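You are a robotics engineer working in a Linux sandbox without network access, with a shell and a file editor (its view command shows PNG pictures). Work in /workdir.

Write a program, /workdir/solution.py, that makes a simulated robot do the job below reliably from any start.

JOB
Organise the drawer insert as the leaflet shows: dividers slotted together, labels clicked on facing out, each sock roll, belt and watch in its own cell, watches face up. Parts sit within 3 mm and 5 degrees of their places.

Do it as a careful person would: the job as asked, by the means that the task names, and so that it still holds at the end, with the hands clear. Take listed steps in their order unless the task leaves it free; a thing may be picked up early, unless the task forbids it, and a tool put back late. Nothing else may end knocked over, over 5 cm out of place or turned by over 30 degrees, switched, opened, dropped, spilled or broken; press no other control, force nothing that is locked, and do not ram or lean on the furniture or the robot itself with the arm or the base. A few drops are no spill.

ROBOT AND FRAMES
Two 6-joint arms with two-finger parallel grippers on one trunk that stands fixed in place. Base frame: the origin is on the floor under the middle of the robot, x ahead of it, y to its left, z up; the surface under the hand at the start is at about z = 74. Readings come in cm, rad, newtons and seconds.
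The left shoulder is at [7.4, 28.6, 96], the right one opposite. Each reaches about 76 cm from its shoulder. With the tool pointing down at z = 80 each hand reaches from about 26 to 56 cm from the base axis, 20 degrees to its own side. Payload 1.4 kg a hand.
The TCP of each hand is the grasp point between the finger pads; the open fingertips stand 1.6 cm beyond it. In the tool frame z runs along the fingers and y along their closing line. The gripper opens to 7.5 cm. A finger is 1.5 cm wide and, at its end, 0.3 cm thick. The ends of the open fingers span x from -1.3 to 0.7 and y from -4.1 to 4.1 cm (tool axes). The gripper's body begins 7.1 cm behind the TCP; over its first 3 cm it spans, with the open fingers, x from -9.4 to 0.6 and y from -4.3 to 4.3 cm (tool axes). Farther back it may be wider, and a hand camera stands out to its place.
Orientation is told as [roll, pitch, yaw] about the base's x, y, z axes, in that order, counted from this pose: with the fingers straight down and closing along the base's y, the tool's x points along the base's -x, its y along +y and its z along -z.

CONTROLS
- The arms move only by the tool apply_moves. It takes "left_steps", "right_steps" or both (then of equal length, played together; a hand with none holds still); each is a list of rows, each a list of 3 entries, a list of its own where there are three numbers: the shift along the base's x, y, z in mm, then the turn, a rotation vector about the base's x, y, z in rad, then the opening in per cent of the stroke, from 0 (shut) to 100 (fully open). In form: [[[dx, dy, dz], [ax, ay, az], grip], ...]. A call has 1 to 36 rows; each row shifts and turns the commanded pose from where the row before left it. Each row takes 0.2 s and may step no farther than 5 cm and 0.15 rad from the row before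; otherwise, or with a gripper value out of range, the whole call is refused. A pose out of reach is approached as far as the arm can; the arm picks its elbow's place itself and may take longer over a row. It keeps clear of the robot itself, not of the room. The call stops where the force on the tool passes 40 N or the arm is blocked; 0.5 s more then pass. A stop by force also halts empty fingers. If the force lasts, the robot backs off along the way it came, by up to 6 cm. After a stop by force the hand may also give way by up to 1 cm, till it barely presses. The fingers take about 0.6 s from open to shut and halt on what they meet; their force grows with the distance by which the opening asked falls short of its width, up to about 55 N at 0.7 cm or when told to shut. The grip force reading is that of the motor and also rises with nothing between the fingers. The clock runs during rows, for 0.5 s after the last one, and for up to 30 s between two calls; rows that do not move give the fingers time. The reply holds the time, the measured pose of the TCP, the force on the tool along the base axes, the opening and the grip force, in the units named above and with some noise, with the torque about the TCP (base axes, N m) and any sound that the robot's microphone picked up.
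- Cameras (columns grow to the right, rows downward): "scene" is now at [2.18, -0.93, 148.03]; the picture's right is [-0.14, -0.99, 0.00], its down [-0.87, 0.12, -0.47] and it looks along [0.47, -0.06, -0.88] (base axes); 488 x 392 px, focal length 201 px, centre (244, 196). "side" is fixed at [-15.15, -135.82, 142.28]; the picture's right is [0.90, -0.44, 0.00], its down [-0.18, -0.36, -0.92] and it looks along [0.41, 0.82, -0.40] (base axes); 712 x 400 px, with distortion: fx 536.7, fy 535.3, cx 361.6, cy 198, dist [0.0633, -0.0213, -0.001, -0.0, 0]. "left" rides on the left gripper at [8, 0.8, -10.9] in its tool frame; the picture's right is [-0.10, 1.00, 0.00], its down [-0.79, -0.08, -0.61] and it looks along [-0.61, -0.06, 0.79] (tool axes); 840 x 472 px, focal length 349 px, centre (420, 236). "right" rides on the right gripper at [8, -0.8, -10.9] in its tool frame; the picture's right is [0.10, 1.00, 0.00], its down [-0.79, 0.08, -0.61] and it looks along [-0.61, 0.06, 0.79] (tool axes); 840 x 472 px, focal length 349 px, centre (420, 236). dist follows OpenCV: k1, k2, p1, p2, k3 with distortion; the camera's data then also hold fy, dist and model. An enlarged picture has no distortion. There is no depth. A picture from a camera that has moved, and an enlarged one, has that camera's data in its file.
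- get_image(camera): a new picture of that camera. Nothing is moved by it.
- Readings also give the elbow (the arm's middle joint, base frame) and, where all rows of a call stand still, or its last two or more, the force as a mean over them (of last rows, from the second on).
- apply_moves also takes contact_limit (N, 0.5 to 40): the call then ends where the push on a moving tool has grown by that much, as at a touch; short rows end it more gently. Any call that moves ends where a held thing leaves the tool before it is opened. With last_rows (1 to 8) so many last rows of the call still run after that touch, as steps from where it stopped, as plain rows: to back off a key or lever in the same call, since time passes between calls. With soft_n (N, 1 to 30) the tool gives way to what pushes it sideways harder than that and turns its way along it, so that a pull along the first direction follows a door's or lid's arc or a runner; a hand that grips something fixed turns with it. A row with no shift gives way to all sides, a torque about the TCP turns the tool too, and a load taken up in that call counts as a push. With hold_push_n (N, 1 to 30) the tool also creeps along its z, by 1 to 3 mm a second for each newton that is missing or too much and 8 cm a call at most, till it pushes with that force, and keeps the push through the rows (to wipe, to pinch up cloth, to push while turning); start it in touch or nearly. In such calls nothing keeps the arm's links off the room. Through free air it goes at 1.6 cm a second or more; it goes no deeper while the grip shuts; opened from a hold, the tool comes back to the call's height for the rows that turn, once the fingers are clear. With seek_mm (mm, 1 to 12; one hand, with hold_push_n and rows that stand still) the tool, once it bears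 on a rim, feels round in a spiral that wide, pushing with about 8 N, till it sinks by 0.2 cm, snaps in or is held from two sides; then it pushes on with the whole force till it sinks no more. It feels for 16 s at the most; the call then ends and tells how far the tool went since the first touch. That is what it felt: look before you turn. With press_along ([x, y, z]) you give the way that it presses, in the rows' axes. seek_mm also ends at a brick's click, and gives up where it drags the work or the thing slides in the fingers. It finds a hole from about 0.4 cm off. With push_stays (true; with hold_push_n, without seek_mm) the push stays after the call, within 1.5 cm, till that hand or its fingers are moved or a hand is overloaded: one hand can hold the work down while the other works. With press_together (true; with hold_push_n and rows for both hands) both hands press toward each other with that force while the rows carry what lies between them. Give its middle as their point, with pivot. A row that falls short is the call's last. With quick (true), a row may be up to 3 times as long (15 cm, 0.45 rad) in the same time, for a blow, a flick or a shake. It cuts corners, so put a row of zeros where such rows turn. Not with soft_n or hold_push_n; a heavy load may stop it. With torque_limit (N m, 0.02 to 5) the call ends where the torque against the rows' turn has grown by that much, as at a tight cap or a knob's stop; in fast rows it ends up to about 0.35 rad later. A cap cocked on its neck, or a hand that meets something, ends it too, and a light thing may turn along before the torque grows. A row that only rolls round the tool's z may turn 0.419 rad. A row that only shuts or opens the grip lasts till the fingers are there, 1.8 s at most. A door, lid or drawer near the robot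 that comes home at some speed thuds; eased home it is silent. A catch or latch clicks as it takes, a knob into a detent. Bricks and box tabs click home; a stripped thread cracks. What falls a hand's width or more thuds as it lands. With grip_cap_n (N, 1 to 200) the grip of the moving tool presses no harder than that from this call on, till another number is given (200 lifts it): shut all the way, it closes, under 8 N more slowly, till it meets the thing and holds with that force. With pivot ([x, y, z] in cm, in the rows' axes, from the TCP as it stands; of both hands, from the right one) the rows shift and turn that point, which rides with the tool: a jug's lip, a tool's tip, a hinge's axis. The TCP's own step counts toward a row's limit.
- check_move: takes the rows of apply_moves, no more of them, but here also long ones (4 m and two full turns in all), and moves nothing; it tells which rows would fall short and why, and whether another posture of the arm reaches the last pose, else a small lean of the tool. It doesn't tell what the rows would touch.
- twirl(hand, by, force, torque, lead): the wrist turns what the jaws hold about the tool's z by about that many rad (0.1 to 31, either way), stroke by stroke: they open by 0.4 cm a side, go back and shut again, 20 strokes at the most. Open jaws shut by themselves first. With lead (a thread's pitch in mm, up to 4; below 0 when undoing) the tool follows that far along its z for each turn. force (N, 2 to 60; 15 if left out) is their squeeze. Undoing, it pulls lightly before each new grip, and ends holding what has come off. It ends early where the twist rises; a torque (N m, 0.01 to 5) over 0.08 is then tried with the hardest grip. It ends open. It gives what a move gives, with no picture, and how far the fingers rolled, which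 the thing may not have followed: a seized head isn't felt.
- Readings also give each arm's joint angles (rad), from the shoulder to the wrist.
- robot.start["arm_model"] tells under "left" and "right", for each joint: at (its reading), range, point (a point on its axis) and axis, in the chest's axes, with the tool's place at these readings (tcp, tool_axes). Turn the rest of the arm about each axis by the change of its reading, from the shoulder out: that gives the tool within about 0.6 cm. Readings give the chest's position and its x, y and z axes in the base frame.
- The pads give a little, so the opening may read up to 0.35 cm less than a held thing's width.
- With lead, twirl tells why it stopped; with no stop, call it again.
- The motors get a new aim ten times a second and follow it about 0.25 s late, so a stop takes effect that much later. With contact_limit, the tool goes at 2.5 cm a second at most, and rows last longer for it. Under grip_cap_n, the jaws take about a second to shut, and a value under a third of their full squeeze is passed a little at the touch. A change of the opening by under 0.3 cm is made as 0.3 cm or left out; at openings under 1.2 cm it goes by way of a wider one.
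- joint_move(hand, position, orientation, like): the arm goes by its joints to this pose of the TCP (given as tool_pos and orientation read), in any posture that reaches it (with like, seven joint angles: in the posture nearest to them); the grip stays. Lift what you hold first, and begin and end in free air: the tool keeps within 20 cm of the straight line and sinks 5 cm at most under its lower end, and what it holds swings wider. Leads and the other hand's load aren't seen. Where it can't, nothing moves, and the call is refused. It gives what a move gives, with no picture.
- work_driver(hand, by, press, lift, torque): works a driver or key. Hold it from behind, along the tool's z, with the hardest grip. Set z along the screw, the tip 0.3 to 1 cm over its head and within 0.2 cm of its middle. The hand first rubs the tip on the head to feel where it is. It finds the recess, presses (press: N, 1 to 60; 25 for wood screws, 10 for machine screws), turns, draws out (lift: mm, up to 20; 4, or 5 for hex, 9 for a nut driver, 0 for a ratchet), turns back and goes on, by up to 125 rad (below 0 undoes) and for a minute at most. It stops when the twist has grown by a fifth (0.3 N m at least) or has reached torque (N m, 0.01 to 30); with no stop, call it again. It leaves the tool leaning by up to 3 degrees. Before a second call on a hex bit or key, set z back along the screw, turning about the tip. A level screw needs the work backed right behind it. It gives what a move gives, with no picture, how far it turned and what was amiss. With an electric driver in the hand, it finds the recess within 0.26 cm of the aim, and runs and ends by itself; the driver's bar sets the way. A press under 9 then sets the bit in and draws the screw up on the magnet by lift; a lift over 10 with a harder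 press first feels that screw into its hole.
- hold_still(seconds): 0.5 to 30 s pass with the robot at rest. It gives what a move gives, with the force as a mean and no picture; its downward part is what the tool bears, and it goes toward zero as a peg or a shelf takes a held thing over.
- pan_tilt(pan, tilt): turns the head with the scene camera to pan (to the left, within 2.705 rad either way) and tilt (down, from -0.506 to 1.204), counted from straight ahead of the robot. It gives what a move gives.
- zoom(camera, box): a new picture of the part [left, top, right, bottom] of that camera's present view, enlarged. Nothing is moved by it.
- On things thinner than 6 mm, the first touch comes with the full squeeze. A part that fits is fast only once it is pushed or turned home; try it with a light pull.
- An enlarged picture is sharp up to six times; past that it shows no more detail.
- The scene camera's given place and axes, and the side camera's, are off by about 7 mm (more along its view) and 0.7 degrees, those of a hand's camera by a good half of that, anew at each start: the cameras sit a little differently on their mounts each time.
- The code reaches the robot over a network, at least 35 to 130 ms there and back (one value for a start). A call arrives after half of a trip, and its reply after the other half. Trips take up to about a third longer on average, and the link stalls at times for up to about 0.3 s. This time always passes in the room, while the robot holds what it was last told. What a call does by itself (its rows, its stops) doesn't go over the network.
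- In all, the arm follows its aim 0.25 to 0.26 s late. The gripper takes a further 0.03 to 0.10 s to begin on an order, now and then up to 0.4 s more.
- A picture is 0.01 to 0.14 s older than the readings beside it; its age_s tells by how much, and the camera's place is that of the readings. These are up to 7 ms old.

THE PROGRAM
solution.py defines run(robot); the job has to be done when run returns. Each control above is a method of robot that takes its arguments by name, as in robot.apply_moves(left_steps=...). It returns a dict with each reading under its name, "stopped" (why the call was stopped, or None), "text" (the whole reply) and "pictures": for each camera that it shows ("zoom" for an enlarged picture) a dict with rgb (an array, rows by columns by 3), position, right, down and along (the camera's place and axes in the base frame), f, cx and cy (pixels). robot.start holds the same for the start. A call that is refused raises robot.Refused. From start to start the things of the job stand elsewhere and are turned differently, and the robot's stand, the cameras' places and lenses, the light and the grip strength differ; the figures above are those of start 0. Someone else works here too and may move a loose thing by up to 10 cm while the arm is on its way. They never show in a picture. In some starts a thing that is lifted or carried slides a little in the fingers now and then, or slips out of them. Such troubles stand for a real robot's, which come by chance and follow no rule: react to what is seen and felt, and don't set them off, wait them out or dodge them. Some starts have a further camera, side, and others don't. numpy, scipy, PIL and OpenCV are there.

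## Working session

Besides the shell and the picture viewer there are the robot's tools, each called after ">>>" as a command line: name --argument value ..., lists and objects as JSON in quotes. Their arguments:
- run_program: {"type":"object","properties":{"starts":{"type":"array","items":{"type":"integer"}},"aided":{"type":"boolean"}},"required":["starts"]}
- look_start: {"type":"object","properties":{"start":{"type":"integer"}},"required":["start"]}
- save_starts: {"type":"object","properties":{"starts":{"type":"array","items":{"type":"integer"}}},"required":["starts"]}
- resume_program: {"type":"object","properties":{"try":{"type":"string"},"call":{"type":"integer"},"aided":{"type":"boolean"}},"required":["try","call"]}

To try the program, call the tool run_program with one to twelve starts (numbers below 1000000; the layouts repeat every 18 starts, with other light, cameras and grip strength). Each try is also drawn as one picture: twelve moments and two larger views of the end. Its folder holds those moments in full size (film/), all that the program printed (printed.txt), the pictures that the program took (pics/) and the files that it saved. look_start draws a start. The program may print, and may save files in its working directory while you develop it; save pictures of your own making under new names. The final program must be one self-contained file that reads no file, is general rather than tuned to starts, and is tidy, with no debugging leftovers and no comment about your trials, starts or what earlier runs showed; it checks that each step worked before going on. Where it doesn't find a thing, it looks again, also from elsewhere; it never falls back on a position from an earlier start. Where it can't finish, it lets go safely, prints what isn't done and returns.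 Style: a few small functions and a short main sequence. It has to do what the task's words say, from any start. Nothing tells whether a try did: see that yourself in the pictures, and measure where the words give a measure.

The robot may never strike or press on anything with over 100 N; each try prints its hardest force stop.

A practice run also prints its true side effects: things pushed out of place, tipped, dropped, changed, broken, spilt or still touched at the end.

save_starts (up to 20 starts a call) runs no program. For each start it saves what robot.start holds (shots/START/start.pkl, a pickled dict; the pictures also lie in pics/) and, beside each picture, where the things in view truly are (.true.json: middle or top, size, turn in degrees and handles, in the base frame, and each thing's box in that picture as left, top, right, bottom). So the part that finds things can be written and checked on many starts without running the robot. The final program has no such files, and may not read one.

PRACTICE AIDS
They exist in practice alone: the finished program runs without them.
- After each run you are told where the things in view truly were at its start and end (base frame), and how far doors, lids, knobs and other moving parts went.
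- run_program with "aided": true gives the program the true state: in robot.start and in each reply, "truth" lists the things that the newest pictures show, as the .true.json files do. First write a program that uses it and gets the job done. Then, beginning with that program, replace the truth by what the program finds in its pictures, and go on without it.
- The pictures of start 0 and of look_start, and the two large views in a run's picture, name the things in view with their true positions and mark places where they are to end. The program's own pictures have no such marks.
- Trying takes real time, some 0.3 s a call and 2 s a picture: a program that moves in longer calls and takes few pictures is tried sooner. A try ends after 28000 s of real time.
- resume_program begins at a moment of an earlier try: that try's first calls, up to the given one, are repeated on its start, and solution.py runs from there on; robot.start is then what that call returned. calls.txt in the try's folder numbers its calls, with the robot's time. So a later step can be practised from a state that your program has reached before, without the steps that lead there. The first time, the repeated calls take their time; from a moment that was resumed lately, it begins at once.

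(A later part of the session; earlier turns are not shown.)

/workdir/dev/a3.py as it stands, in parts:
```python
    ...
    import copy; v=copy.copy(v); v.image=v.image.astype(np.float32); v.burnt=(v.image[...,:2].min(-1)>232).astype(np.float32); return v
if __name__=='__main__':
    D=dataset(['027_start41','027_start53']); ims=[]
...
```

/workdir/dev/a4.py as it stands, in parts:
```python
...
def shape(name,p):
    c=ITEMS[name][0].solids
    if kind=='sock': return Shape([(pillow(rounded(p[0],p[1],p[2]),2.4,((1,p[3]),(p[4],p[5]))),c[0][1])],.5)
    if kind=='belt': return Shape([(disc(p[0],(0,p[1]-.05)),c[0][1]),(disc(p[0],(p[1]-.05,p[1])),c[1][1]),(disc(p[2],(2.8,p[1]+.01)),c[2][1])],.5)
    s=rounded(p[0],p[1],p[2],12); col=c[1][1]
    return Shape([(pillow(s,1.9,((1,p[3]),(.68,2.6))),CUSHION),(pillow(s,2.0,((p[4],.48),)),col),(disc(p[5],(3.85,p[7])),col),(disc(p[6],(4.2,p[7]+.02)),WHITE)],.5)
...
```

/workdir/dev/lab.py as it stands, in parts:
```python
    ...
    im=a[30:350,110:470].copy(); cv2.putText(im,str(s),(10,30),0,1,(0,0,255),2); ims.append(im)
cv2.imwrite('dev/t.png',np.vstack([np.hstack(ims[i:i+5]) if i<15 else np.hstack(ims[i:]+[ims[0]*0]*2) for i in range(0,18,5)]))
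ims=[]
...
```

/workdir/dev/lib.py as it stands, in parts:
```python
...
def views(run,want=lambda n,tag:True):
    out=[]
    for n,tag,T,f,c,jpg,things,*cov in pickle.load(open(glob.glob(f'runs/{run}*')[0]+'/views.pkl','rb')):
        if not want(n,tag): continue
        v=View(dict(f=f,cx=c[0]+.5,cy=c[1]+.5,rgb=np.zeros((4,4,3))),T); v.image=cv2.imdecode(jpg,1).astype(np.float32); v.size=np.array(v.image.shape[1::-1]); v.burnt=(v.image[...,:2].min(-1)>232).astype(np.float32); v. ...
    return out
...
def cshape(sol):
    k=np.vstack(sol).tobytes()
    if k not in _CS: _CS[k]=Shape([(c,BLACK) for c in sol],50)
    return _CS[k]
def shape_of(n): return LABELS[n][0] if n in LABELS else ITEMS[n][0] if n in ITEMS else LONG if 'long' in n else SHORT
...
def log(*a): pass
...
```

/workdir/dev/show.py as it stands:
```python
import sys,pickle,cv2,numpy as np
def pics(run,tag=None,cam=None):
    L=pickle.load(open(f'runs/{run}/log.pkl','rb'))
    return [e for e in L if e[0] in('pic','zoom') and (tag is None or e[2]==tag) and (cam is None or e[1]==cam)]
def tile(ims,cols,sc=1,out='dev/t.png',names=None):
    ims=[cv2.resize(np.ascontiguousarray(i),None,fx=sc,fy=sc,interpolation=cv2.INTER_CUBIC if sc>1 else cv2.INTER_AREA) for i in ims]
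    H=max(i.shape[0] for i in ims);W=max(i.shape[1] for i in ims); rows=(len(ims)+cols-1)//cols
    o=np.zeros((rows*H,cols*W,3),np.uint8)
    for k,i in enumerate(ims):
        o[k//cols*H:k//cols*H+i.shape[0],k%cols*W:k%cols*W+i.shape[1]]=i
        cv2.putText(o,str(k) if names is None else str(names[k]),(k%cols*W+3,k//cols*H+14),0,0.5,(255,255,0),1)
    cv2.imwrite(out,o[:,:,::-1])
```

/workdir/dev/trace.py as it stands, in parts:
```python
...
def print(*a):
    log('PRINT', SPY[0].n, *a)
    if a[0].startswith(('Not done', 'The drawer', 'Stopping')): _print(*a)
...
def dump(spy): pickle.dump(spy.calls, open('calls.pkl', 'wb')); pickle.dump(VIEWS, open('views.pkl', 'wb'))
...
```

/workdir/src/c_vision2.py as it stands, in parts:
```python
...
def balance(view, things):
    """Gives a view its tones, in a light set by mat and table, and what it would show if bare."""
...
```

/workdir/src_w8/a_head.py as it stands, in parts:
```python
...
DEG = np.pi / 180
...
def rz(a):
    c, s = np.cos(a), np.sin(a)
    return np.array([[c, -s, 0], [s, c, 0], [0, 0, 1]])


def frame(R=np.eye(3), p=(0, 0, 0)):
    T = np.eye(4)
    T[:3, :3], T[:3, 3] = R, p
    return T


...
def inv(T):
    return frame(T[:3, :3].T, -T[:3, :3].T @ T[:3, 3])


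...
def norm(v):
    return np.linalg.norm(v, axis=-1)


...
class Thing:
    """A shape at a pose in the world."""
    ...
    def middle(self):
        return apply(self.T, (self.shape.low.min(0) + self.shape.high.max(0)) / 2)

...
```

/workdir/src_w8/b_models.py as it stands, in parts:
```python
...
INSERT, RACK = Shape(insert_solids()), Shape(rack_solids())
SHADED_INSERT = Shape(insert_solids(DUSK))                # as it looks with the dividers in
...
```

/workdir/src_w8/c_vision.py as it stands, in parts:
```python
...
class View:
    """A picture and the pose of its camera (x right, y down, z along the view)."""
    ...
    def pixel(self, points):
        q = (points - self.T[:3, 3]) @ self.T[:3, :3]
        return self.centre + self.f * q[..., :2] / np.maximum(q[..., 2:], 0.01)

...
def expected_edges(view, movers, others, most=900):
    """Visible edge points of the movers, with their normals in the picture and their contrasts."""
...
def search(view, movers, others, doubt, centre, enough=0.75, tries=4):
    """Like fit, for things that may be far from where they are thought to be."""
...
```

>>> run_program --starts '[54,55,56,57,59,60,61,62,64,65,66,68]' --aided true

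```text
start 54: the program ran to its end; ended at 3000 s after 1159 calls; force stops 0; side effects: org socks teal is still touched; picture: runs/029_start54/film.png
truly, at the start (base frame, cm): drawer insert middle [35.5, -4.0, 78.0], turned -90.0 degrees; long divider middle [37.5, 16.5, 76.8], turned 0.0 degrees; long divider middle [37.5, 20.3, 76.8], turned 0.0 degrees; short divider middle [37.5, 24.1, 76.8], turned 0.0 degrees; short divider middle [37.5, 27.9, 76.8], turned 0.0 degrees; short divider middle [37.5, 31.7, 76.8], turned 0.0 degrees; sock roll middle [41.9, -26.0, 77.2], turned -96.0 degrees; sock roll middle [24.5, -34.8, 77.2], turned -90.0 degrees; sock roll middle [41.9, -43.6, 77.2], turned -84.0 degrees; sock roll middle [33.2, -26.0, 77.2], turned -96.0 degrees; sock roll middle [50.6, -30.6, 77.2], turned 127.0 degrees; sock roll middle [33.8, -45.8, 77.2], turned -98.0 degrees; coiled belt middle [50.6, -43.6, 76.3], turned -90.0 degrees; coiled belt middle [24.5, -26.0, 76.3], turned 20.0 degrees; coiled belt middle [33.2, -34.8, 76.3], turned 130.0 degrees; padded watch middle [53.0, -53.6, 76.2], turned 159.0 degrees
truly, at the end (base frame, cm): drawer insert middle [33.3, -2.9, 78.0], turned -98.0 degrees; long divider middle [37.3, -3.4, 77.6], turned -98.0 degrees; long divider middle [29.4, -2.4, 77.6], turned -98.0 degrees; short divider middle [32.3, -10.3, 77.6], turned -8.0 degrees; short divider middle [33.4, -2.9, 77.6], turned -8.0 degrees; short divider middle [34.4, 4.6, 77.6], turned -8.0 degrees; sock roll middle [41.9, -26.0, 77.2], turned -96.0 degrees; sock roll middle [35.8, 8.7, 78.0], turned -114.0 degrees; sock roll middle [25.8, -40.9, 77.2], turned 178.0 degrees; sock roll middle [33.2, -26.0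, 77.2], turned -96.0 degrees; sock roll middle [25.9, -27.6, 84.3], turned -91.0 degrees; sock roll middle [33.8, -45.8, 77.2], turned -98.0 degrees; coiled belt middle [50.6, -43.6, 76.3], turned -90.0 degrees; coiled belt middle [33.5, -6.6, 77.1], turned 109.0 degrees; coiled belt middle [25.1, -5.5, 77.1], turned -149.0 degrees; padded watch middle [39.7, -15.0, 77.8], turned -98.0 degrees
dev time limit

start 55: the program ran to its end; ended at 3001 s after 1249 calls; force stops 0; side effects: org belt brown is still touched; picture: runs/029_start55/film.png
truly, at the start (base frame, cm): drawer insert middle [45.9, -4.0, 78.0], turned -91.0 degrees; long divider middle [48.2, 16.4, 76.8], turned -1.0 degrees; long divider middle [48.2, 20.2, 76.8], turned -1.0 degrees; short divider middle [48.3, 24.0, 76.8], turned -1.0 degrees; short divider middle [48.4, 27.8, 76.8], turned -1.0 degrees; short divider middle [48.4, 31.6, 76.8], turned -1.0 degrees; sock roll middle [51.9, -26.1, 77.2], turned -97.0 degrees; sock roll middle [34.4, -34.7, 77.2], turned -91.0 degrees; sock roll middle [51.7, -43.7, 77.2], turned -85.0 degrees; sock roll middle [43.2, -26.0, 77.2], turned -97.0 degrees; sock roll middle [60.5, -35.1, 77.2], turned -91.0 degrees; sock roll middle [43.0, -43.6, 77.2], turned -85.0 degrees; coiled belt middle [60.6, -48.8, 76.2], turned 144.0 degrees; coiled belt middle [34.5, -25.9, 76.3], turned 19.0 degrees; coiled belt middle [43.1, -34.8, 76.3], turned 129.0 degrees; padded watch middle [62.1, -25.4, 77.0], turned 55.0 degrees
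truly, at the end (base frame, cm): drawer insert middle [45.9, -4.0, 78.0], turned -91.0 degrees; long divider middle [49.9, -4.1, 77.6], turned -91.0 degrees; long divider middle [41.9, -4.0, 77.6], turned -91.0 degrees; short divider middle [45.8, -11.5, 77.6], turned -1.0 degrees; short divider middle [45.9, -4.0, 77.6], turned -1.0 degrees; short divider middle [46.0, 3.5, 77.6], turned -1.0 degrees; sock roll middle [53.9, 7.2, 78.0], turned -91.0 degrees; sock roll middle [43.4, -36.1, 77.2], turned -104.0 degrees; sock roll middle [37.9, 7.3, 78.0], turned -91.0 degrees; sock roll middle [54.2, -0.4, 78.0], turned -91.0 degrees; sock roll middle [60.5, -35.1, 77.2], turned -91.0 degrees; sock roll middle [38.1, 0.0, 78.0], turned 91.0 degrees; coiled belt middle [53.8, -33.5, 77.7], turned -30.0 degrees; coiled belt middle [35.5, -28.2, 78.9], turned 47.0 degrees; coiled belt middle [37.8, -7.6, 77.1], turned -142.0 degrees; padded watch middle [53.6, -15.4, 77.8], turned 89.0 degrees
dev time limit

start 56: the program ran to its end; ended at 3001 s after 1084 calls; force stops 0; side effects: org watch red is still touched; picture: runs/029_start56/film.png
truly, at the start (base frame, cm): drawer insert middle [40.5, 1.0, 78.0], turned -90.0 degrees; long divider middle [42.5, 21.5, 76.8], turned 0.0 degrees; long divider middle [42.5, 25.3, 76.8], turned 0.0 degrees; short divider middle [42.5, 29.1, 76.8], turned 0.0 degrees; short divider middle [42.5, 32.9, 76.8], turned 0.0 degrees; short divider middle [42.5, 36.7, 76.8], turned 0.0 degrees; sock roll middle [46.9, -21.0, 77.2], turned -96.0 degrees; sock roll middle [26.2, -30.8, 77.2], turned 58.0 degrees; sock roll middle [46.9, -38.6, 77.2], turned -84.0 degrees; sock roll middle [38.2, -21.0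, 77.2], turned -96.0 degrees; sock roll middle [56.5, -28.2, 77.2], turned 8.0 degrees; sock roll middle [38.2, -38.6, 77.2], turned -84.0 degrees; coiled belt middle [55.6, -38.6, 76.3], turned -90.0 degrees; coiled belt middle [29.5, -21.0, 76.3], turned 20.0 degrees; coiled belt middle [39.8, -31.1, 76.3], turned 2.0 degrees; padded watch middle [55.6, -21.0, 77.0], turned -90.0 degrees
truly, at the end (base frame, cm): drawer insert middle [40.5, 1.0, 78.0], turned -90.0 degrees; long divider middle [44.6, 1.0, 77.6], turned -90.0 degrees; long divider middle [36.5, 1.0, 77.6], turned -90.0 degrees; short divider middle [40.5, -6.5, 77.6], turned 0.0 degrees; short divider middle [40.5, 1.0, 77.6], turned 0.0 degrees; short divider middle [40.5, 8.5, 77.6], turned 0.0 degrees; sock roll middle [40.7, -2.8, 78.0], turned -89.0 degrees; sock roll middle [26.2, -30.8, 77.2], turned 58.0 degrees; sock roll middle [31.9, 12.3, 78.0], turned -92.0 degrees; sock roll middle [48.7, 4.8, 78.0], turned -91.0 degrees; sock roll middle [40.6, 4.8, 78.0], turned 90.0 degrees; sock roll middle [38.2, -38.6, 77.2], turned -84.0 degrees; coiled belt middle [48.2, -2.8, 77.1], turned -45.0 degrees; coiled belt middle [29.4, -21.0, 76.3], turned 21.0 degrees; coiled belt middle [39.8, -31.1, 76.3], turned 2.0 degrees; padded watch middle [48.6, -10.0, 77.8], turned -90.0 degrees
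dev time limit

start 57: the program ran to its end; ended at 3002 s after 1102 calls; force stops 0; side effects: org socks teal is still touched; picture: runs/029_start57/film.png
truly, at the start (base frame, cm): drawer insert middle [40.5, 6.0, 78.0], turned -90.0 degrees; long divider middle [42.5, 26.5, 76.8], turned 0.0 degrees; long divider middle [42.5, 30.3, 76.8], turned 0.0 degrees; short divider middle [42.5, 34.1, 76.8], turned 0.0 degrees; short divider middle [42.5, 37.9, 76.8], turned 0.0 degrees; short divider middle [42.5, 41.7, 76.8], turned 0.0 degrees; sock roll middle [46.9, -16.0, 77.2], turned -96.0 degrees; sock roll middle [29.5, -24.8, 77.2], turned -90.0 degrees; sock roll middle [46.9, -33.6, 77.2], turned -84.0 degrees; sock roll middle [38.2, -16.0, 77.2], turned -96.0 degrees; sock roll middle [57.2, -15.0, 77.2], turned 93.0 degrees; sock roll middle [35.3, -32.9, 77.2], turned -136.0 degrees; coiled belt middle [57.2, -30.1, 76.3], turned 128.0 degrees; coiled belt middle [29.5, -16.0, 76.3], turned 20.0 degrees; coiled belt middle [36.9, -24.4, 76.3], turned -96.0 degrees; padded watch middle [55.0, -43.7, 76.2], turned -172.0 degrees
truly, at the end (base frame, cm): drawer insert middle [39.2, 4.2, 78.0], turned -95.0 degrees; long divider middle [43.1, 3.9, 77.6], turned -95.0 degrees; long divider middle [35.1, 4.5, 77.6], turned -95.0 degrees; short divider middle [38.5, -3.3, 77.6], turned -5.0 degrees; short divider middle [39.1, 4.2, 77.6], turned -5.0 degrees; short divider middle [39.8, 11.6, 77.6], turned -5.0 degrees; sock roll middle [38.8, 0.6, 78.0], turned -94.0 degrees; sock roll middle [40.0, 15.6, 78.0], turned -95.0 degrees; sock roll middle [31.9, 16.6, 78.0], turned 79.0 degrees; sock roll middle [47.4, 7.3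, 78.0], turned -97.0 degrees; sock roll middle [39.4, 7.8, 80.6], turned 85.0 degrees; sock roll middle [31.5, 8.5, 78.0], turned 86.0 degrees; coiled belt middle [47.3, 0.5, 77.1], turned -175.0 degrees; coiled belt middle [29.5, -16.0, 76.3], turned 20.0 degrees; coiled belt middle [30.8, 0.9, 77.1], turned -39.0 degrees; padded watch middle [52.9, -14.7, 77.0], turned -43.0 degrees
dev time limit

start 59: the program ran to its end; ended at 3009 s after 1218 calls; force stops 0; side effects: none; picture: runs/029_start59/film.png
truly, at the start (base frame, cm): drawer insert middle [45.5, 11.0, 78.0], turned -90.0 degrees; long divider middle [47.5, 31.5, 76.8], turned 0.0 degrees; long divider middle [47.5, 35.3, 76.8], turned 0.0 degrees; short divider middle [47.5, 39.1, 76.8], turned 0.0 degrees; short divider middle [47.5, 42.9, 76.8], turned 0.0 degrees; short divider middle [47.5, 46.7, 76.8], turned 0.0 degrees; sock roll middle [51.9, -11.0, 77.2], turned -96.0 degrees; sock roll middle [31.5, -20.2, 77.2], turned -99.0 degrees; sock roll middle [51.9, -28.6, 77.2], turned -84.0 degrees; sock roll middle [43.2, -11.0, 77.2], turned -96.0 degrees; sock roll middle [52.9, -37.8, 76.4], turned 26.0 degrees; sock roll middle [43.2, -28.6, 77.2], turned -84.0 degrees; coiled belt middle [59.4, -22.9, 76.3], turned 72.0 degrees; coiled belt middle [33.0, -11.8, 76.3], turned 78.0 degrees; coiled belt middle [43.2, -19.8, 76.3], turned 130.0 degrees; padded watch middle [63.1, -9.2, 77.0], turned 120.0 degrees
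truly, at the end (base frame, cm): drawer insert middle [45.5, 11.0, 78.0], turned -90.0 degrees; long divider middle [49.5, 11.0, 77.6], turned -90.0 degrees; long divider middle [41.6, 11.0, 77.6], turned -90.0 degrees; short divider middle [45.5, 3.5, 77.6], turned 0.0 degrees; short divider middle [45.6, 11.0, 77.6], turned 0.0 degrees; short divider middle [45.5, 18.5, 77.6], turned 0.0 degrees; sock roll middle [53.3, 22.4, 78.0], turned -89.0 degrees; sock roll middle [45.4, 22.2, 78.0], turned -90.0 degrees; sock roll middle [37.4, 22.2, 78.0], turned 90.0 degrees; sock roll middle [53.5, 14.7, 78.0], turned -91.0 degrees; sock roll middle [45.6, 14.7, 78.0], turned 88.0 degrees; sock roll middle [37.7, 14.6, 78.0], turned -89.0 degrees; coiled belt middle [53.6, 7.5, 77.1], turned 80.0 degrees; coiled belt middle [45.5, 7.4, 77.1], turned 136.0 degrees; coiled belt middle [37.5, 7.3, 77.1], turned 175.0 degrees; padded watch middle [60.2, -12.1, 77.5], turned -10.0 degrees
dev time limit

start 60: the program ran to its end; ended at 3009 s after 1259 calls; force stops 0; side effects: none; picture: runs/029_start60/film.png
truly, at the start (base frame, cm): drawer insert middle [39.9, 1.9, 78.0], turned -90.0 degrees; long divider middle [41.8, 22.4, 76.8], turned 0.0 degrees; long divider middle [41.8, 26.2, 76.8], turned 0.0 degrees; short divider middle [41.8, 30.0, 76.8], turned 0.0 degrees; short divider middle [41.8, 33.8, 76.8], turned 0.0 degrees; short divider middle [41.7, 37.6, 76.8], turned 0.0 degrees; sock roll middle [46.4, -20.1, 77.2], turned -96.0 degrees; sock roll middle [29.0, -28.9, 77.2], turned -90.0 degrees; sock roll middle [44.6, -37.2, 77.2], turned 177.0 degrees; sock roll middle [37.7, -20.1, 77.2], turned -96.0 degrees; sock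 roll middle [57.0, -29.2, 77.2], turned 92.0 degrees; sock roll middle [37.7, -37.7, 77.2], turned -84.0 degrees; coiled belt middle [51.8, -48.8, 75.5], turned 57.0 degrees; coiled belt middle [28.9, -20.1, 76.3], turned 20.0 degrees; coiled belt middle [37.7, -28.9, 76.3], turned 130.0 degrees; padded watch middle [57.3, -21.2, 77.0], turned -62.0 degrees
truly, at the end (base frame, cm): drawer insert middle [39.9, 1.9, 78.0], turned -90.0 degrees; long divider middle [43.9, 2.0, 77.6], turned -90.0 degrees; long divider middle [35.9, 1.9, 77.6], turned -90.0 degrees; short divider middle [39.9, -5.6, 77.6], turned 0.0 degrees; short divider middle [39.8, 1.9, 77.6], turned 0.0 degrees; short divider middle [39.9, 9.4, 77.6], turned 0.0 degrees; sock roll middle [47.8, 13.2, 78.0], turned -90.0 degrees; sock roll middle [40.0, 13.2, 78.0], turned 90.0 degrees; sock roll middle [32.0, 12.9, 78.0], turned -92.0 degrees; sock roll middle [47.7, 5.9, 78.0], turned -90.0 degrees; sock roll middle [39.9, 5.8, 78.0], turned -90.0 degrees; sock roll middle [31.8, 5.7, 78.0], turned 91.0 degrees; coiled belt middle [47.9, -1.6, 77.1], turned 102.0 degrees; coiled belt middle [39.8, -1.7, 77.1], turned 109.0 degrees; coiled belt middle [31.9, -1.8, 77.1], turned -140.0 degrees; padded watch middle [47.9, -9.1, 77.8], turned -88.0 degrees
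dev time limit

start 61: the program ran to its end; ended at 3004 s after 1160 calls; force stops 0; side effects: org belt brown on the floor; picture: runs/029_start61/film.png
truly, at the start (base frame, cm): drawer insert middle [45.5, -4.0, 78.0], turned -90.0 degrees; long divider middle [47.5, 16.5, 76.8], turned 0.0 degrees; long divider middle [47.5, 20.3, 76.8], turned 0.0 degrees; short divider middle [47.5, 24.1, 76.8], turned 0.0 degrees; short divider middle [47.5, 27.9, 76.8], turned 0.0 degrees; short divider middle [47.5, 31.7, 76.8], turned 0.0 degrees; sock roll middle [51.9, -26.0, 77.2], turned -96.0 degrees; sock roll middle [31.8, -39.0, 77.2], turned -148.0 degrees; sock roll middle [51.9, -43.6, 77.2], turned -84.0 degrees; sock roll middle [43.2, -26.0, 77.2], turned -96.0 degrees; sock roll middle [60.6, -34.8, 77.2], turned -90.0 degrees; sock roll middle [42.3, -45.5, 77.2], turned 7.0 degrees; coiled belt middle [62.1, -46.1, 76.3], turned -130.0 degrees; coiled belt middle [32.0, -29.2, 76.3], turned 178.0 degrees; coiled belt middle [43.2, -34.8, 76.3], turned 130.0 degrees; padded watch middle [60.6, -26.0, 77.0], turned -90.0 degrees
truly, at the end (base frame, cm): drawer insert middle [45.5, -4.0, 78.0], turned -90.0 degrees; long divider middle [49.5, -4.1, 77.6], turned -90.0 degrees; long divider middle [41.5, -4.1, 77.6], turned -90.0 degrees; short divider middle [45.5, -11.5, 77.6], turned 0.0 degrees; short divider middle [45.5, -4.0, 77.6], turned 0.0 degrees; short divider middle [45.5, 3.5, 77.6], turned 0.0 degrees; sock roll middle [53.7, 7.2, 78.0], turned -91.0 degrees; sock roll middle [45.8, 7.8, 78.0], turned -95.0 degrees; sock roll middle [52.0, -43.6, 77.2], turned -84.0 degrees; sock roll middle [43.7, -26.1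, 77.2], turned -96.0 degrees; sock roll middle [45.5, -0.2, 78.0], turned -90.0 degrees; sock roll middle [42.3, -45.5, 77.2], turned 7.0 degrees; coiled belt middle [53.3, -8.0, 77.1], turned -71.0 degrees; coiled belt middle [9.5, -28.0, 2.3], turned -175.0 degrees; coiled belt middle [37.5, -8.1, 77.1], turned -39.0 degrees; padded watch middle [53.4, -15.3, 77.8], turned -86.0 degrees
dev time limit

start 62: the program ran to its end; ended at 3002 s after 1013 calls; force stops 0; side effects: none; picture: runs/029_start62/film.png
truly, at the start (base frame, cm): drawer insert middle [35.5, 6.0, 78.0], turned -90.0 degrees; long divider middle [37.5, 26.5, 76.8], turned 0.0 degrees; long divider middle [37.5, 30.3, 76.8], turned 0.0 degrees; short divider middle [37.5, 34.1, 76.8], turned 0.0 degrees; short divider middle [37.5, 37.9, 76.8], turned 0.0 degrees; short divider middle [37.5, 41.7, 76.8], turned 0.0 degrees; sock roll middle [41.9, -16.0, 77.2], turned -96.0 degrees; sock roll middle [24.6, -26.9, 77.2], turned 15.0 degrees; sock roll middle [41.9, -33.6, 77.2], turned -84.0 degrees; sock roll middle [33.2, -16.0, 77.2], turned -96.0 degrees; sock roll middle [51.5, -29.4, 77.2], turned 112.0 degrees; sock roll middle [28.9, -37.3, 77.2], turned -101.0 degrees; coiled belt middle [47.1, -43.5, 75.5], turned 95.0 degrees; coiled belt middle [24.5, -16.0, 76.3], turned 20.0 degrees; coiled belt middle [33.2, -24.8, 76.3], turned 130.0 degrees; padded watch middle [50.9, -13.7, 77.0], turned -173.0 degrees
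truly, at the end (base frame, cm): drawer insert middle [35.1, 5.3, 78.0], turned -90.0 degrees; long divider middle [39.1, 5.3, 77.6], turned -90.0 degrees; long divider middle [31.1, 5.3, 77.6], turned -90.0 degrees; short divider middle [35.1, -2.3, 77.6], turned 0.0 degrees; short divider middle [35.1, 5.3, 77.6], turned 0.0 degrees; short divider middle [35.1, 12.8, 77.6], turned 0.0 degrees; sock roll middle [41.9, -16.0, 77.2], turned -96.0 degrees; sock roll middle [24.6, -26.9, 77.2], turned 15.0 degrees; sock roll middle [41.9, -33.6, 77.2], turned -84.0 degrees; sock roll middle [43.2, 9.2, 78.0], turned -91.0 degrees; sock roll middle [36.3, 9.2, 78.6], turned 90.0 degrees; sock roll middle [28.9, -37.3, 77.2], turned -101.0 degrees; coiled belt middle [47.1, -43.5, 75.5], turned 95.0 degrees; coiled belt middle [35.8, -7.3, 78.4], turned -21.0 degrees; coiled belt middle [33.2, -24.8, 76.3], turned 130.0 degrees; padded watch middle [43.2, -5.9, 77.8], turned -88.0 degrees
dev time limit

start 64: the program ran to its end; ended at 3004 s after 1202 calls; force stops 0; side effects: none; picture: runs/029_start64/film.png
truly, at the start (base frame, cm): drawer insert middle [40.5, 1.0, 78.0], turned -90.0 degrees; long divider middle [42.5, 21.5, 76.8], turned 0.0 degrees; long divider middle [42.5, 25.3, 76.8], turned 0.0 degrees; short divider middle [42.5, 29.1, 76.8], turned 0.0 degrees; short divider middle [42.5, 32.9, 76.8], turned 0.0 degrees; short divider middle [42.5, 36.7, 76.8], turned 0.0 degrees; sock roll middle [46.9, -21.0, 77.2], turned -96.0 degrees; sock roll middle [29.5, -29.8, 77.2], turned -90.0 degrees; sock roll middle [46.9, -38.6, 77.2], turned -84.0 degrees; sock roll middle [38.2, -21.0, 77.2], turned -96.0 degrees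; sock roll middle [54.7, -30.8, 77.2], turned -33.0 degrees; sock roll middle [38.2, -38.6, 77.2], turned -84.0 degrees; coiled belt middle [57.2, -41.8, 76.3], turned 132.0 degrees; coiled belt middle [30.5, -20.7, 76.3], turned -7.0 degrees; coiled belt middle [38.2, -29.8, 76.3], turned 130.0 degrees; padded watch middle [55.6, -21.0, 77.0], turned -90.0 degrees
truly, at the end (base frame, cm): drawer insert middle [40.5, 1.0, 78.0], turned -90.0 degrees; long divider middle [44.5, 1.0, 77.6], turned -90.0 degrees; long divider middle [36.5, 1.0, 77.6], turned -90.0 degrees; short divider middle [40.5, -6.5, 77.6], turned 0.0 degrees; short divider middle [40.5, 1.0, 77.6], turned 0.0 degrees; short divider middle [52.8, 33.6, 76.6], turned 76.0 degrees; sock roll middle [48.4, 12.3, 78.0], turned -90.0 degrees; sock roll middle [40.3, 12.1, 78.0], turned -90.0 degrees; sock roll middle [32.8, 12.1, 78.0], turned 90.0 degrees; sock roll middle [48.5, 4.9, 78.0], turned -90.0 degrees; sock roll middle [40.5, 4.9, 78.0], turned 89.0 degrees; sock roll middle [32.5, 4.8, 78.0], turned 90.0 degrees; coiled belt middle [48.7, -2.7, 77.1], turned 147.0 degrees; coiled belt middle [40.4, -2.7, 77.1], turned 146.0 degrees; coiled belt middle [32.5, -2.6, 77.1], turned -140.0 degrees; padded watch middle [48.5, -10.1, 77.8], turned 90.0 degrees
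dev time limit

start 65: the program ran to its end; ended at 3002 s after 1215 calls; force stops 0; side effects: none; picture: runs/029_start65/film.png
truly, at the start (base frame, cm): drawer insert middle [45.5, 6.0, 78.0], turned -90.0 degrees; long divider middle [47.5, 26.5, 76.8], turned 0.0 degrees; long divider middle [47.5, 30.3, 76.8], turned 0.0 degrees; short divider middle [47.5, 34.1, 76.8], turned 0.0 degrees; short divider middle [47.5, 37.9, 76.8], turned 0.0 degrees; short divider middle [47.5, 41.7, 76.8], turned 0.0 degrees; sock roll middle [51.9, -16.0, 77.2], turned -96.0 degrees; sock roll middle [34.5, -24.8, 77.2], turned -90.0 degrees; sock roll middle [51.9, -33.6, 77.2], turned -84.0 degrees; sock roll middle [43.2, -16.0, 77.2], turned -96.0 degrees; sock roll middle [59.5, -31.2, 77.2], turned -106.0 degrees; sock roll middle [43.2, -33.6, 77.2], turned -84.0 degrees; coiled belt middle [61.9, -42.4, 75.5], turned 108.0 degrees; coiled belt middle [34.5, -16.0, 76.3], turned 20.0 degrees; coiled belt middle [43.2, -24.8, 76.3], turned 130.0 degrees; padded watch middle [59.8, -18.8, 77.0], turned 15.0 degrees
truly, at the end (base frame, cm): drawer insert middle [45.6, 6.0, 78.0], turned -90.0 degrees; long divider middle [49.6, 6.0, 77.6], turned -90.0 degrees; long divider middle [41.6, 6.0, 77.6], turned -90.0 degrees; short divider middle [45.6, -1.4, 77.6], turned 0.0 degrees; short divider middle [45.6, 6.1, 77.6], turned 0.0 degrees; short divider middle [45.6, 13.5, 77.6], turned 0.0 degrees; sock roll middle [53.6, 17.3, 78.0], turned 89.0 degrees; sock roll middle [37.8, 9.5, 78.0], turned -84.0 degrees; sock roll middle [52.0, -33.6, 77.2], turned -85.0 degrees; sock roll middle [53.6, 9.8, 78.0], turned -91.0 degrees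; sock roll middle [45.8, 10.0, 78.0], turned -89.0 degrees; sock roll middle [43.3, -33.6, 77.2], turned -84.0 degrees; coiled belt middle [61.9, -42.4, 75.5], turned 108.0 degrees; coiled belt middle [45.6, 2.3, 77.1], turned 65.0 degrees; coiled belt middle [37.6, 2.0, 77.1], turned -96.0 degrees; padded watch middle [66.7, -14.9, 76.6], turned 105.0 degrees
dev time limit

start 66: the program ran to its end; ended at 3008 s after 1118 calls; force stops 0; side effects: org cross1 on the floor; org watch blue on the floor; org watch red on the floor; picture: runs/029_start66/film.png
truly, at the start (base frame, cm): drawer insert middle [50.4, -3.5, 78.0], turned -92.0 degrees; long divider middle [53.0, 17.0, 76.8], turned -2.0 degrees; long divider middle [53.1, 20.8, 76.8], turned -2.0 degrees; short divider middle [53.2, 24.6, 76.8], turned -2.0 degrees; short divider middle [53.4, 28.4, 76.8], turned -2.0 degrees; short divider middle [53.5, 32.2, 76.8], turned -2.0 degrees; sock roll middle [56.2, -25.6, 77.2], turned -98.0 degrees; sock roll middle [38.6, -33.9, 77.2], turned -92.0 degrees; sock roll middle [55.7, -43.2, 77.2], turned -86.0 degrees; sock roll middle [47.5, -25.4, 77.2], turned -98.0 degrees; sock roll middle [64.7, -34.7, 77.2], turned -92.0 degrees; sock roll middle [47.0, -43.0, 77.2], turned -86.0 degrees; coiled belt middle [61.1, -52.8, 75.5], turned 11.0 degrees; coiled belt middle [35.9, -25.7, 76.3], turned 85.0 degrees; coiled belt middle [47.3, -34.2, 76.3], turned 128.0 degrees; padded watch middle [64.9, -25.9, 77.0], turned -92.0 degrees
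truly, at the end (base frame, cm): drawer insert middle [51.0, 0.2, 78.0], turned -77.0 degrees; long divider middle [54.9, 1.1, 77.6], turned -77.0 degrees; long divider middle [47.1, -0.7, 77.6], turned -78.0 degrees; short divider middle [52.6, -7.1, 77.6], turned 13.0 degrees; short divider middle [14.4, -55.4, 1.0], turned 43.0 degrees; short divider middle [49.4, 7.5, 77.6], turned 13.0 degrees; sock roll middle [56.2, -25.7, 77.2], turned -98.0 degrees; sock roll middle [50.1, 10.8, 78.0], turned -80.0 degrees; sock roll middle [55.7, -43.2, 77.2], turned -86.0 degrees; sock roll middle [47.6, -25.4, 77.2], turned -98.0 degrees; sock roll middle [64.7, -34.7, 77.2], turned -92.0 degrees; sock roll middle [42.2, 2.2, 78.0], turned 103.0 degrees; coiled belt middle [61.1, -52.8, 75.5], turned 11.0 degrees; coiled belt middle [35.9, -25.7, 76.3], turned 85.0 degrees; coiled belt middle [44.2, -5.1, 77.1], turned 95.0 degrees; padded watch middle [61.3, -9.1, 77.8], turned 104.0 degrees
dev time limit

start 68: the program ran to its end; ended at 3001 s after 1204 calls; force stops 0; side effects: none; picture: runs/029_start68/film.png
truly, at the start (base frame, cm): drawer insert middle [45.5, 6.0, 78.0], turned -90.0 degrees; long divider middle [47.5, 26.5, 76.8], turned 0.0 degrees; long divider middle [47.5, 30.3, 76.8], turned 0.0 degrees; short divider middle [47.5, 34.1, 76.8], turned 0.0 degrees; short divider middle [47.5, 37.9, 76.8], turned 0.0 degrees; short divider middle [47.5, 41.7, 76.8], turned 0.0 degrees; sock roll middle [51.9, -16.0, 77.2], turned -96.0 degrees; sock roll middle [34.5, -24.8, 77.2], turned -90.0 degrees; sock roll middle [51.9, -33.6, 77.2], turned -84.0 degrees; sock roll middle [43.2, -16.0, 77.2], turned -96.0 degrees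; sock roll middle [60.1, -19.6, 77.2], turned -54.0 degrees; sock roll middle [40.5, -34.5, 77.2], turned 7.0 degrees; coiled belt middle [60.6, -33.6, 76.3], turned -90.0 degrees; coiled belt middle [34.5, -16.0, 76.3], turned 20.0 degrees; coiled belt middle [43.2, -24.8, 76.3], turned 130.0 degrees; padded watch middle [55.6, -43.5, 76.2], turned 174.0 degrees
truly, at the end (base frame, cm): drawer insert middle [45.5, 6.0, 78.0], turned -90.0 degrees; long divider middle [49.5, 5.9, 77.6], turned -90.0 degrees; long divider middle [41.5, 5.9, 77.6], turned -90.0 degrees; short divider middle [45.5, -1.5, 77.6], turned 0.0 degrees; short divider middle [45.5, 6.0, 77.6], turned 0.0 degrees; short divider middle [52.9, 34.1, 75.9], turned 82.0 degrees; sock roll middle [37.4, 2.2, 78.0], turned 90.0 degrees; sock roll middle [47.9, 32.3, 77.2], turned -8.0 degrees; sock roll middle [37.5, 17.1, 78.0], turned 90.0 degrees; sock roll middle [53.4, 9.7, 78.0], turned -91.0 degrees; sock roll middle [60.1, -19.6, 77.2], turned -54.0 degrees; sock roll middle [40.5, -34.5, 77.2], turned 7.0 degrees; coiled belt middle [60.6, -33.6, 76.3], turned -90.0 degrees; coiled belt middle [45.7, 2.0, 77.1], turned 5.0 degrees; coiled belt middle [43.2, -24.8, 76.3], turned 130.0 degrees; padded watch middle [57.6, -28.2, 77.0], turned -59.0 degrees
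dev time limit
```

```bash
cd /workdir; for s in 54 55 56 57 59 60 61 62 64 65 66 68; do echo "== $s stalls $(grep -c stall runs/029_start$s/log.txt) $(grep 'checkpoint left_short' runs/029_start$s/log.txt| tr '\n' ' ')"; grep "^PRINT.*divider\|^PRINT.*left the tool" runs/029_start$s/log.txt | cut -c1-130; done; grep -n -A22 "MOVE left short" runs/029_start64/log.txt | grep -v "^[0-9]*-look" | cut -c1-220 | head -30
```

```text
== 54 stalls 1 checkpoint left_short_divider 249 
PRINT 601 grey sock: the right arm stopped: stopped in row 5 (right hand): the held thing left the tool; the commanded pose is now
== 55 stalls 0 checkpoint left_short_divider 242 
PRINT 1130 brown belt: the right arm stopped: stopped in row 9 (right hand): the held thing left the tool; the commanded pose is n
== 56 stalls 0 checkpoint left_short_divider 250 
PRINT 130 front long divider: it is not seated
PRINT 396 red watch: the right arm stopped: stopped in row 16 (right hand): the held thing left the tool; the commanded pose is no
== 57 stalls 0 checkpoint left_short_divider 229 
== 59 stalls 0 checkpoint left_short_divider 237 
== 60 stalls 0 checkpoint left_short_divider 253 
== 61 stalls 0 checkpoint left_short_divider 254 
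PRINT 1013 grey sock: the left arm stopped: stopped in row 3 (left hand): the held thing left the tool; the commanded pose is now 
== 62 stalls 0 checkpoint left_short_divider 256 
PRINT 132 front long divider: it is not seated
== 64 stalls 0 checkpoint left_short_divider 248 
== 65 stalls 0 checkpoint left_short_divider 252 
PRINT 96 back long divider: it is not seated
== 66 stalls 4 checkpoint left_short_divider 258 
== 68 stalls 0 checkpoint left_short_divider 232 
67:MOVE left short divider 211 left 0.4 from [ 2.  35.7  2. ] [yaw -0 lean 10] to [0.  7.5 2.8] [yaw -0 lean 10] slot_divider t 398.6
69-  measure left short divider (0.8, array([-0.  , -0.01,  0.05]), array([0.1, 0.2, 0.1])) (0.7, array([-0.  , -0.  ,  0.05]), array([0.1, 0.3, 0.1]))
70-  picked 225 width 0.34 of 0.4 force 55.2 [-0.09  0.03 -0.1 ]
71-  insert 0.71 [-0.02  0.01 -0.  ]
73-  measure left short divider (0.64, array([ 0.04, -0.01,  0.03]), array([ 0. , -0. ,  0.1])) (0.55, array([ 0.04, -0.  ,  0.03]), array([0. , 0. , 0.1]))
74-  slotted [-0.01  0.08  0.9  -0.01  0.06  0.84]
76-  measure left short divider (0.63, array([-0.1 ,  0.03,  0.05]), array([ 0. ,  0.2, -0.1])) (0.52, array([-0.1 ,  0.03,  0.05]), array([ 0. ,  0.2, -0. ]))
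77-checkpoint left_short_divider 248
78-  insert 0.92 [-0.02  0.02 -0.02]
85-ITEM TABLE ['white sock', 'grey sock', 'black sock', 'pink sock', 'teal sock', 'red sock', 'black belt', 'brown belt', 'cream belt', 'gold watch', 'blue watch', 'red watch'] 
86- [[-4.1 -4.   2.3 -4.4 -1.1 -5.1 -1.9 -1.2 -4.9 -1.3 -5.7 -1.7 -4.9 -7.2]
87- [-4.  -4.   2.7 -4.2 -0.3 -4.8  2.1 -0.  -4.3 -0.2 -5.5 -1.  -5.2 -7.2]
88- [-3.8 -3.7 -3.8 -3.9 -4.2  2.2 -4.3 -4.  -2.  -3.9 -4.6 -4.  -5.2 -7.2]
89- [-3.5  2.9 -4.5 -4.3 -4.9 -5.1 -5.1 -4.8 -5.3 -4.7 -5.9 -4.6 -5.4 -7.2]
```

```bash
cd /workdir; cat > dev/b1.py <<'EOF'
# builds dev/ex/RUN_N.pkl : one file per examine with its views and the truth
import sys,pickle,glob,os,numpy as np
os.makedirs('dev/ex',exist_ok=True)
NAMES=['white sock','grey sock','black sock','pink sock','teal sock','red sock','black belt','brown belt','cream belt','gold watch']
for d in sorted(glob.glob('runs/%s_*'%sys.argv[1])):
    V=pickle.load(open(d+'/views.pkl','rb')); C=pickle.load(open(d+'/calls.pkl','rb'))
    groups={}
    for v in V:
        if v[1].startswith('examine'): groups.setdefault((v[0],v[1][8:]),[]).append(v)
    if 'show' in sys.argv: print([ (c[0],len(c[3].get('truth',[]))) for c in C[400:440]]); print(C[400][3]['truth'][-1]); break
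    for (n,name),vs in groups.items():
        pickle.dump((name,vs,[c[3].get('truth') for c in C[n-6:n]]),open('dev/ex/%s_%04d.pkl'%(d.split('/')[1].replace('start',''),n),'wb'))
EOF
timeout 200 python dev/b1.py 029 show
```

```text
[(401, 16), (402, 16), (403, 16), (404, 16), (405, 16), (406, 16), (407, 16), (408, 16), (409, 16), (410, 16), (411, 16), (412, 16), (413, 16), (414, 16), (415, 16), (416, 16), (417, 16), (418, 16), (419, 16), (420, 16), (421, 16), (422, 16), (423, 16), (424, 16), (425, 16), (426, 16), (427, 16), (428, 16), (429, 16), (430, 16), (431, 16), (432, 16), (433, 16), (434, 16), (435, 16), (436, 16), (437, 16), (438, 16), (439, 16), (440, 16)]
{'name': 'padded watch', 'centre': [53.0, -53.6, 76.2], 'size': [5.2, 4.4, 4.4], 'yaw': 159.0, 'tilt': 0, 'foot_top_z': [74.0, 78.4]}
```

```bash
cd /workdir; cat > dev/b1.py <<'EOF'
# builds dev/ex/RUN_N.pkl : one file per examine with its views and the truth
import sys,pickle,glob,os,numpy as np
os.makedirs('dev/ex',exist_ok=True)
NAMES=['white sock','grey sock','black sock','pink sock','teal sock','red sock','black belt','brown belt','cream belt','gold watch']
for d in sorted(glob.glob('runs/%s_*'%sys.argv[1])):
    V=pickle.load(open(d+'/views.pkl','rb')); C=pickle.load(open(d+'/calls.pkl','rb'))
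    t0=next(c[3]['truth'] for c in C if len(c[3].get('truth',[]))==16)
    o=np.array(t0[0]['centre']); o[2]=74.8; e=np.array(t0[5]['centre'])-o; a=np.arctan2(e[1],e[0])-np.arctan2(35.7,2)
    R=np.array([[np.cos(a),-np.sin(a),0],[np.sin(a),np.cos(a),0],[0,0,1]])
    groups={}
    for v in V:
        if v[1].startswith('examine'): groups.setdefault((v[0],v[1][8:]),[]).append(v)
    for (n,name),vs in groups.items():
        tr=[c[3]['truth'] for c in C[n-5:n+1] if len(c[3].get('truth',[]))==16]
        truth={nm:((np.array(t['centre'])-o)@R,t['yaw']-np.degrees(a),t['tilt']) for nm,t in zip(['insert']+list('12345')+NAMES,tr[0])} if tr else {}
        pickle.dump((name,vs,truth),open('dev/ex/%s_%04d.pkl'%(d.split('/')[1].replace('start',''),n),'wb'))
EOF
timeout 400 python dev/b1.py 029; ls dev/ex | wc -l; cat > dev/b2.py <<'EOF'
exec(open('/workdir/dev/lib.py').read())
import re,collections
stat=collections.Counter(); errs=[]
for f in sorted(glob.glob('dev/ex/%s*.pkl'%sys.argv[1])):
    name,vs,truth=pickle.load(open(f,'rb')); key=f[7:-4]; r,s,n=key.split('_')
    L=open(f'runs/{r}_start{s}/log.txt').read(); m=re.search(r'fit_item (.*)\n(?:  judged.*\n)?  examined %d %s (\w+)'%(int(n),name),L)
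    res=np.array([[float(x) for x in q.split()] for q in re.findall(r'\[(.*?)\]',m[1])]); best=res[res[:,0].argmax()]
    est,prev=[Thing(shape_of(name),T) for _,T in vs[0][6][:2]]
    if name not in truth: stat['notruth',m[2]]+=1; continue
    c,yaw,tilt=truth[name]; e=norm(est.middle()-c); off=norm((prev.middle()-c)[:2])
    cls='good' if e<0.5 else 'meh' if e<1.0 else 'bad'
    stat[name.split()[1],cls,m[2],'far' if off>4 else 'near']+=1
    if cls=='good': errs.append(est.middle()-c)
    if (cls!='good' or m[2]=='False') and (off<4 or m[2]=='True'): print(key[4:],name,m[2][0],best,'err %.1f off %.1f'%(e,off),c.round(1),tilt)
for k in sorted(stat): print(k,stat[k])
print(np.mean(errs,0),np.std(errs,0))
EOF
timeout 300 python dev/b2.py 029 > /tmp/o.txt; wc -l /tmp/o.txt; tail -32 /tmp/o.txt
```

```text
363
156 /tmp/o.txt
68_1124 grey sock F [1.44 0.39 0.52 0.99] err 0.3 off 1.7 [ 2.4 26.3  2.4] 0
68_1157 grey sock F [0.69 0.03 0.33 0.66] err 1.2 off 0.3 [ 2.4 26.3  2.4] 0
68_1163 grey sock F [ 1.08 -0.12  0.6   0.99] err 0.2 off 0.3 [ 2.4 26.3  2.4] 0
68_1195 grey sock F [ 0.46 -0.11  0.29 -0.13] err 1.0 off 0.3 [ 2.4 26.3  2.4] 0
('belt', 'bad', 'False', 'far') 1
('belt', 'bad', 'False', 'near') 17
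('belt', 'bad', 'True', 'far') 3
('belt', 'bad', 'True', 'near') 10
('belt', 'good', 'False', 'near') 1
('belt', 'good', 'True', 'far') 1
('belt', 'good', 'True', 'near') 33
('belt', 'meh', 'False', 'near') 2
('belt', 'meh', 'True', 'near') 4
('notruth', 'False') 19
('notruth', 'True') 54
('sock', 'bad', 'False', 'far') 6
('sock', 'bad', 'False', 'near') 18
('sock', 'bad', 'True', 'near') 24
('sock', 'good', 'False', 'near') 7
('sock', 'good', 'True', 'far') 2
('sock', 'good', 'True', 'near') 91
('sock', 'meh', 'False', 'near') 8
('sock', 'meh', 'True', 'near') 14
('watch', 'bad', 'False', 'far') 3
('watch', 'bad', 'False', 'near') 4
('watch', 'bad', 'True', 'far') 3
('watch', 'bad', 'True', 'near') 1
('watch', 'good', 'False', 'near') 10
('watch', 'good', 'True', 'near') 25
('watch', 'meh', 'True', 'far') 1
('watch', 'meh', 'True', 'near') 1
[ 0.01 -0.03  0.06] [0.12 0.1  0.15]
```

```bash
cd /workdir; grep -v "^(" /tmp/o.txt | awk '{k=substr($1,1,2) $2 $3; if (c[k]++<1) print}' | cut -c1-110; cat > dev/ex.py <<'EOF'
exec(open('/workdir/dev/lib.py').read())
def load(key):
    name,vs,truth=pickle.load(open(glob.glob(f'dev/ex/*{key}.pkl')[-1],'rb')); out=[]
    est,prev,*known=[Thing(shape_of(n),T,n) for n,T in vs[0][6]]
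    d=next(t for t in known if t.name=='back long divider'); X=d.T@inv(frame(rz(-90*DEG),(4,0,2.8)))
    others=[Thing(SHADED_INSERT,X),Thing(RACK)]+[t for t in known if t.name!=name]
    for n,tag,T,f,c,jpg,things,cov in vs:
        v=View(dict(f=f,cx=c[0]+.5,cy=c[1]+.5,rgb=np.zeros((4,4,3))),T); v.image=cv2.imdecode(jpg,1).astype(np.float32); v.size=np.array(v.image.shape[1::-1]); v.burnt=(v.image[...,:2].min(-1)>232).astype(np.float32); v.cover=[Thing(cshape(sol),U) for U,sol in cov]; out.append(balance(v,others))
    return name,out,others,est,prev,truth.get(name)
def crop(v,things,others,p,r=7,size=230,im=None):
    h=v.f*r/norm(p-v.T[:3,3]); c=v.pixel(np.array(p,float)); k=size/2/h
    M=np.array([[k,0,size/2-k*c[0]],[0,k,size/2-k*c[1]]]); im=cv2.warpAffine((255*(v.image/255)**0.8).astype(np.uint8) if im is None else im,M,(size,size),flags=cv2.INTER_CUBIC)
    if things:
        for u in (v.pixel(expected_edges(v,things,others,3000)[0])-c)*k+size/2: cv2.circle(im,tuple(int(x) for x in np.round(u*16)),14,(255,0,0),-1,cv2.LINE_AA,4)
    return im
def sheet(ims,cols,path='dev/t.png'):
    ims=ims+[0*ims[0]]*(-len(ims)%cols); cv2.imwrite(path,np.vstack([np.hstack(ims[i:i+cols]) for i in range(0,len(ims),cols)])[:,:,::-1])
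if __name__=='__main__':
    ims=[]
    for key in sys.argv[1:]:
        name,vs,others,est,prev,tr=load(key)
        for v in (vs*3)[:3]:
            im=crop(v,[est],others,est.middle()); cv2.putText(im,key+' '+name,(2,12),0,0.4,(255,255,0),1); ims.append(im)
    sheet(ims,6)
EOF
```

```text
54_0363 black sock T [ 3.91  2.95  0.39 -0.34] err 0.8 off 2.2 [  6.3 -41.7   2.4] 0
54_0435 brown belt T [ 2.44  1.83  0.45 -0.51] err 1.2 off 0.1 [ 0.6 -3.7  2.3] 0
54_0476 grey sock T [1.96 1.25 0.36 0.92] err 2.2 off 0.2 [-0.1 11.1  3.2] 0
54_0854 gold watch F [1.92 2.94 0.22 0.15] err 21.0 off 1.8 [ 18.5 -49.9   1.4] 0
54_1096 teal sock F [1.71 1.32 0.27 0.73] err 1.2 off 1.4 [-2.   5.4  3.6] 89
55_0630 black sock F [ 3.42  2.87  0.27 -0.62] err 0.9 off 0.2 [-8.2 11.2  3.2] 0
55_0724 grey sock F [ 0.54 -0.32  0.42  0.51] err 1.0 off 1.8 [0.4 3.8 3.6] 89
55_1058 brown belt T [ 3.31  2.77  0.44 -0.42] err 0.5 off 0.4 [  1.6 -26.1   1.5] 0
56_0799 black belt T [1.6  1.07 0.31 0.72] err 1.5 off 0.4 [ 7.6 -3.7  2.3] 0
56_0931 pink sock T [2.7  2.16 0.33 0.77] err 1.2 off 0.1 [8.1 3.8 3.2] 0
56_1070 white sock T [2.07 1.33 0.34 0.74] err 1.0 off 0.3 [ 0.2 -3.8  3.2] 0
57_0474 grey sock T [2.17 1.5  0.38 0.99] err 0.6 off 0.3 [-0.1 11.5  3.2] 0
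57_0529 gold watch F [ 2.27  1.99  0.29 -0.03] err 0.1 off 0.2 [ 12.3 -18.8   2.2] 90
57_0744 white sock T [ 3.01  2.05  0.48 -0.06] err 1.1 off 0.2 [-1.7 -5.4  3.2] 0
57_0892 black belt T [1.98 2.05 0.36 0.63] err 3.9 off 0.2 [ 6.3 -6.1  2.3] 0
59_0290 gold watch T [2.44 2.4  0.39 0.28] err 9.0 off 9.1 [ 14.7 -23.1   2.7] 120
59_0373 pink sock T [2.71 2.02 0.37 0.7 ] err 0.7 off 0.1 [7.9 3.7 3.2] 0
59_0806 white sock T [ 1.93  1.32  0.32 -0.47] err 1.1 off 0.3 [ 7.8 11.4  3.2] 0
59_0977 grey sock T [1.43 0.8  0.34 0.41] err 1.6 off 0.1 [-0.1 11.2  3.2] 0
59_1025 black belt T [3.21 2.3  0.53 1.  ] err 0.6 off 1.7 [ 14.8 -33.7   1.5] 0
60_0509 black sock T [ 1.57  0.93  0.3  -0.7 ] err 0.5 off 0.2 [-7.9 11.   3.2] 0
60_0547 white sock T [1.77 1.15 0.31 0.7 ] err 0.7 off 0.0 [ 8.  11.3  3.2] 0
60_1011 grey sock T [1.67 0.95 0.36 0.68] err 1.8 off 0.2 [-0.  11.1  3.2] 0
60_1212 black belt T [1.76 1.28 0.31 0.69] err 1.1 off 0.2 [ 8.  -3.5  2.3] 0
60_1218 pink sock F [2.31 1.93 0.22 0.58] err 0.7 off 0.2 [7.8 4.  3.2] 0
61_0346 teal sock T [4.03 3.1  0.39 0.9 ] err 0.8 off 0.0 [0.  3.8 3.2] 0
61_0567 black belt F [2.01 1.85 0.26 0.65] err 2.8 off 0.3 [ 7.8 -4.   2.3] 0
61_1002 grey sock T [ 1.68  0.98  0.4  -0.03] err 1.3 off 0.8 [-0.3 12.   3.2] 0
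61_1089 brown belt T [0.9  0.83 0.34 0.49] err 71.4 off 22.5 [-36.  -24.  -72.5] 0
61_1122 white sock F [1.6  1.11 0.29 0.69] err 1.7 off 0.2 [ 8.2 11.2  3.2] 0
62_0437 brown belt F [1.75 1.58 0.22 0.74] err 0.7 off 1.8 [  0.8 -12.6   3.6] 90
62_0593 teal sock T [3.2  2.57 0.42 0.43] err 1.2 off 0.9 [0.8 3.8 3.2] 0
62_0744 gold watch F [ 1.38 -0.09  0.74  1.  ] err 0.1 off 0.1 [  7.7 -11.9   3. ] 0
64_0447 white sock T [ 2.    1.48  0.36 -0.04] err 0.7 off 0.1 [ 7.9 11.3  3.2] 0
64_0776 grey sock T [1.62 1.17 0.32 0.22] err 1.9 off 0.3 [-0.2 11.1  3.2] 0
64_0910 black belt F [ 2.04  1.76  0.27 -0.62] err 2.5 off 0.1 [ 8.1 -3.8  2.3] 0
65_0462 gold watch T [1.22 0.64 0.5  0.02] err 14.7 off 13.4 [ 21.2 -20.9   1.8] 58
65_0881 pink sock T [2.69 1.79 0.44 0.72] err 1.1 off 0.1 [8.1 3.8 3.2] 0
65_0920 white sock F [ 1.75  0.42  0.67 -0.01] err 0.2 off 0.3 [-10.8 -20.8   2.7] 88
66_0462 gold watch F [1.32 0.14 0.58 1.  ] err 0.1 off 0.4 [  8.3 -11.1   3. ] 0
66_0620 grey sock T [2.08 1.53 0.34 0.91] err 2.2 off 0.8 [ 0.8 11.   3.2] 0
66_0855 red sock T [ 3.37  2.99  0.31 -0.17] err 1.2 off 0.0 [-8.3  5.3  3.2] 0
68_0276 gold watch T [2.19 1.96 0.44 0.35] err 0.6 off 6.7 [ 11.1 -55.8   1.4] 90
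68_0591 black sock F [ 3.28  2.74  0.25 -0.66] err 1.6 off 0.1 [-8.  11.2  3.2] 0
68_0781 pink sock F [2.76 2.22 0.28 0.72] err 0.8 off 0.1 [7.9 3.7 3.2] 0
68_0946 grey sock F [ 1.98  1.68  0.16 -0.4 ] err 3.7 off 0.3 [-11.  -30.7   2.4] 0
[ 0.01 -0.03  0.06] [0.12 0.1  0.15]
```

```bash
cd /workdir; timeout 200 python dev/ex.py 59_0977 59_0373 64_0910 62_0744 54_0435 68_0946 62_0593 68_0276 54_0363 55_1058
```

```text
(no output)
```

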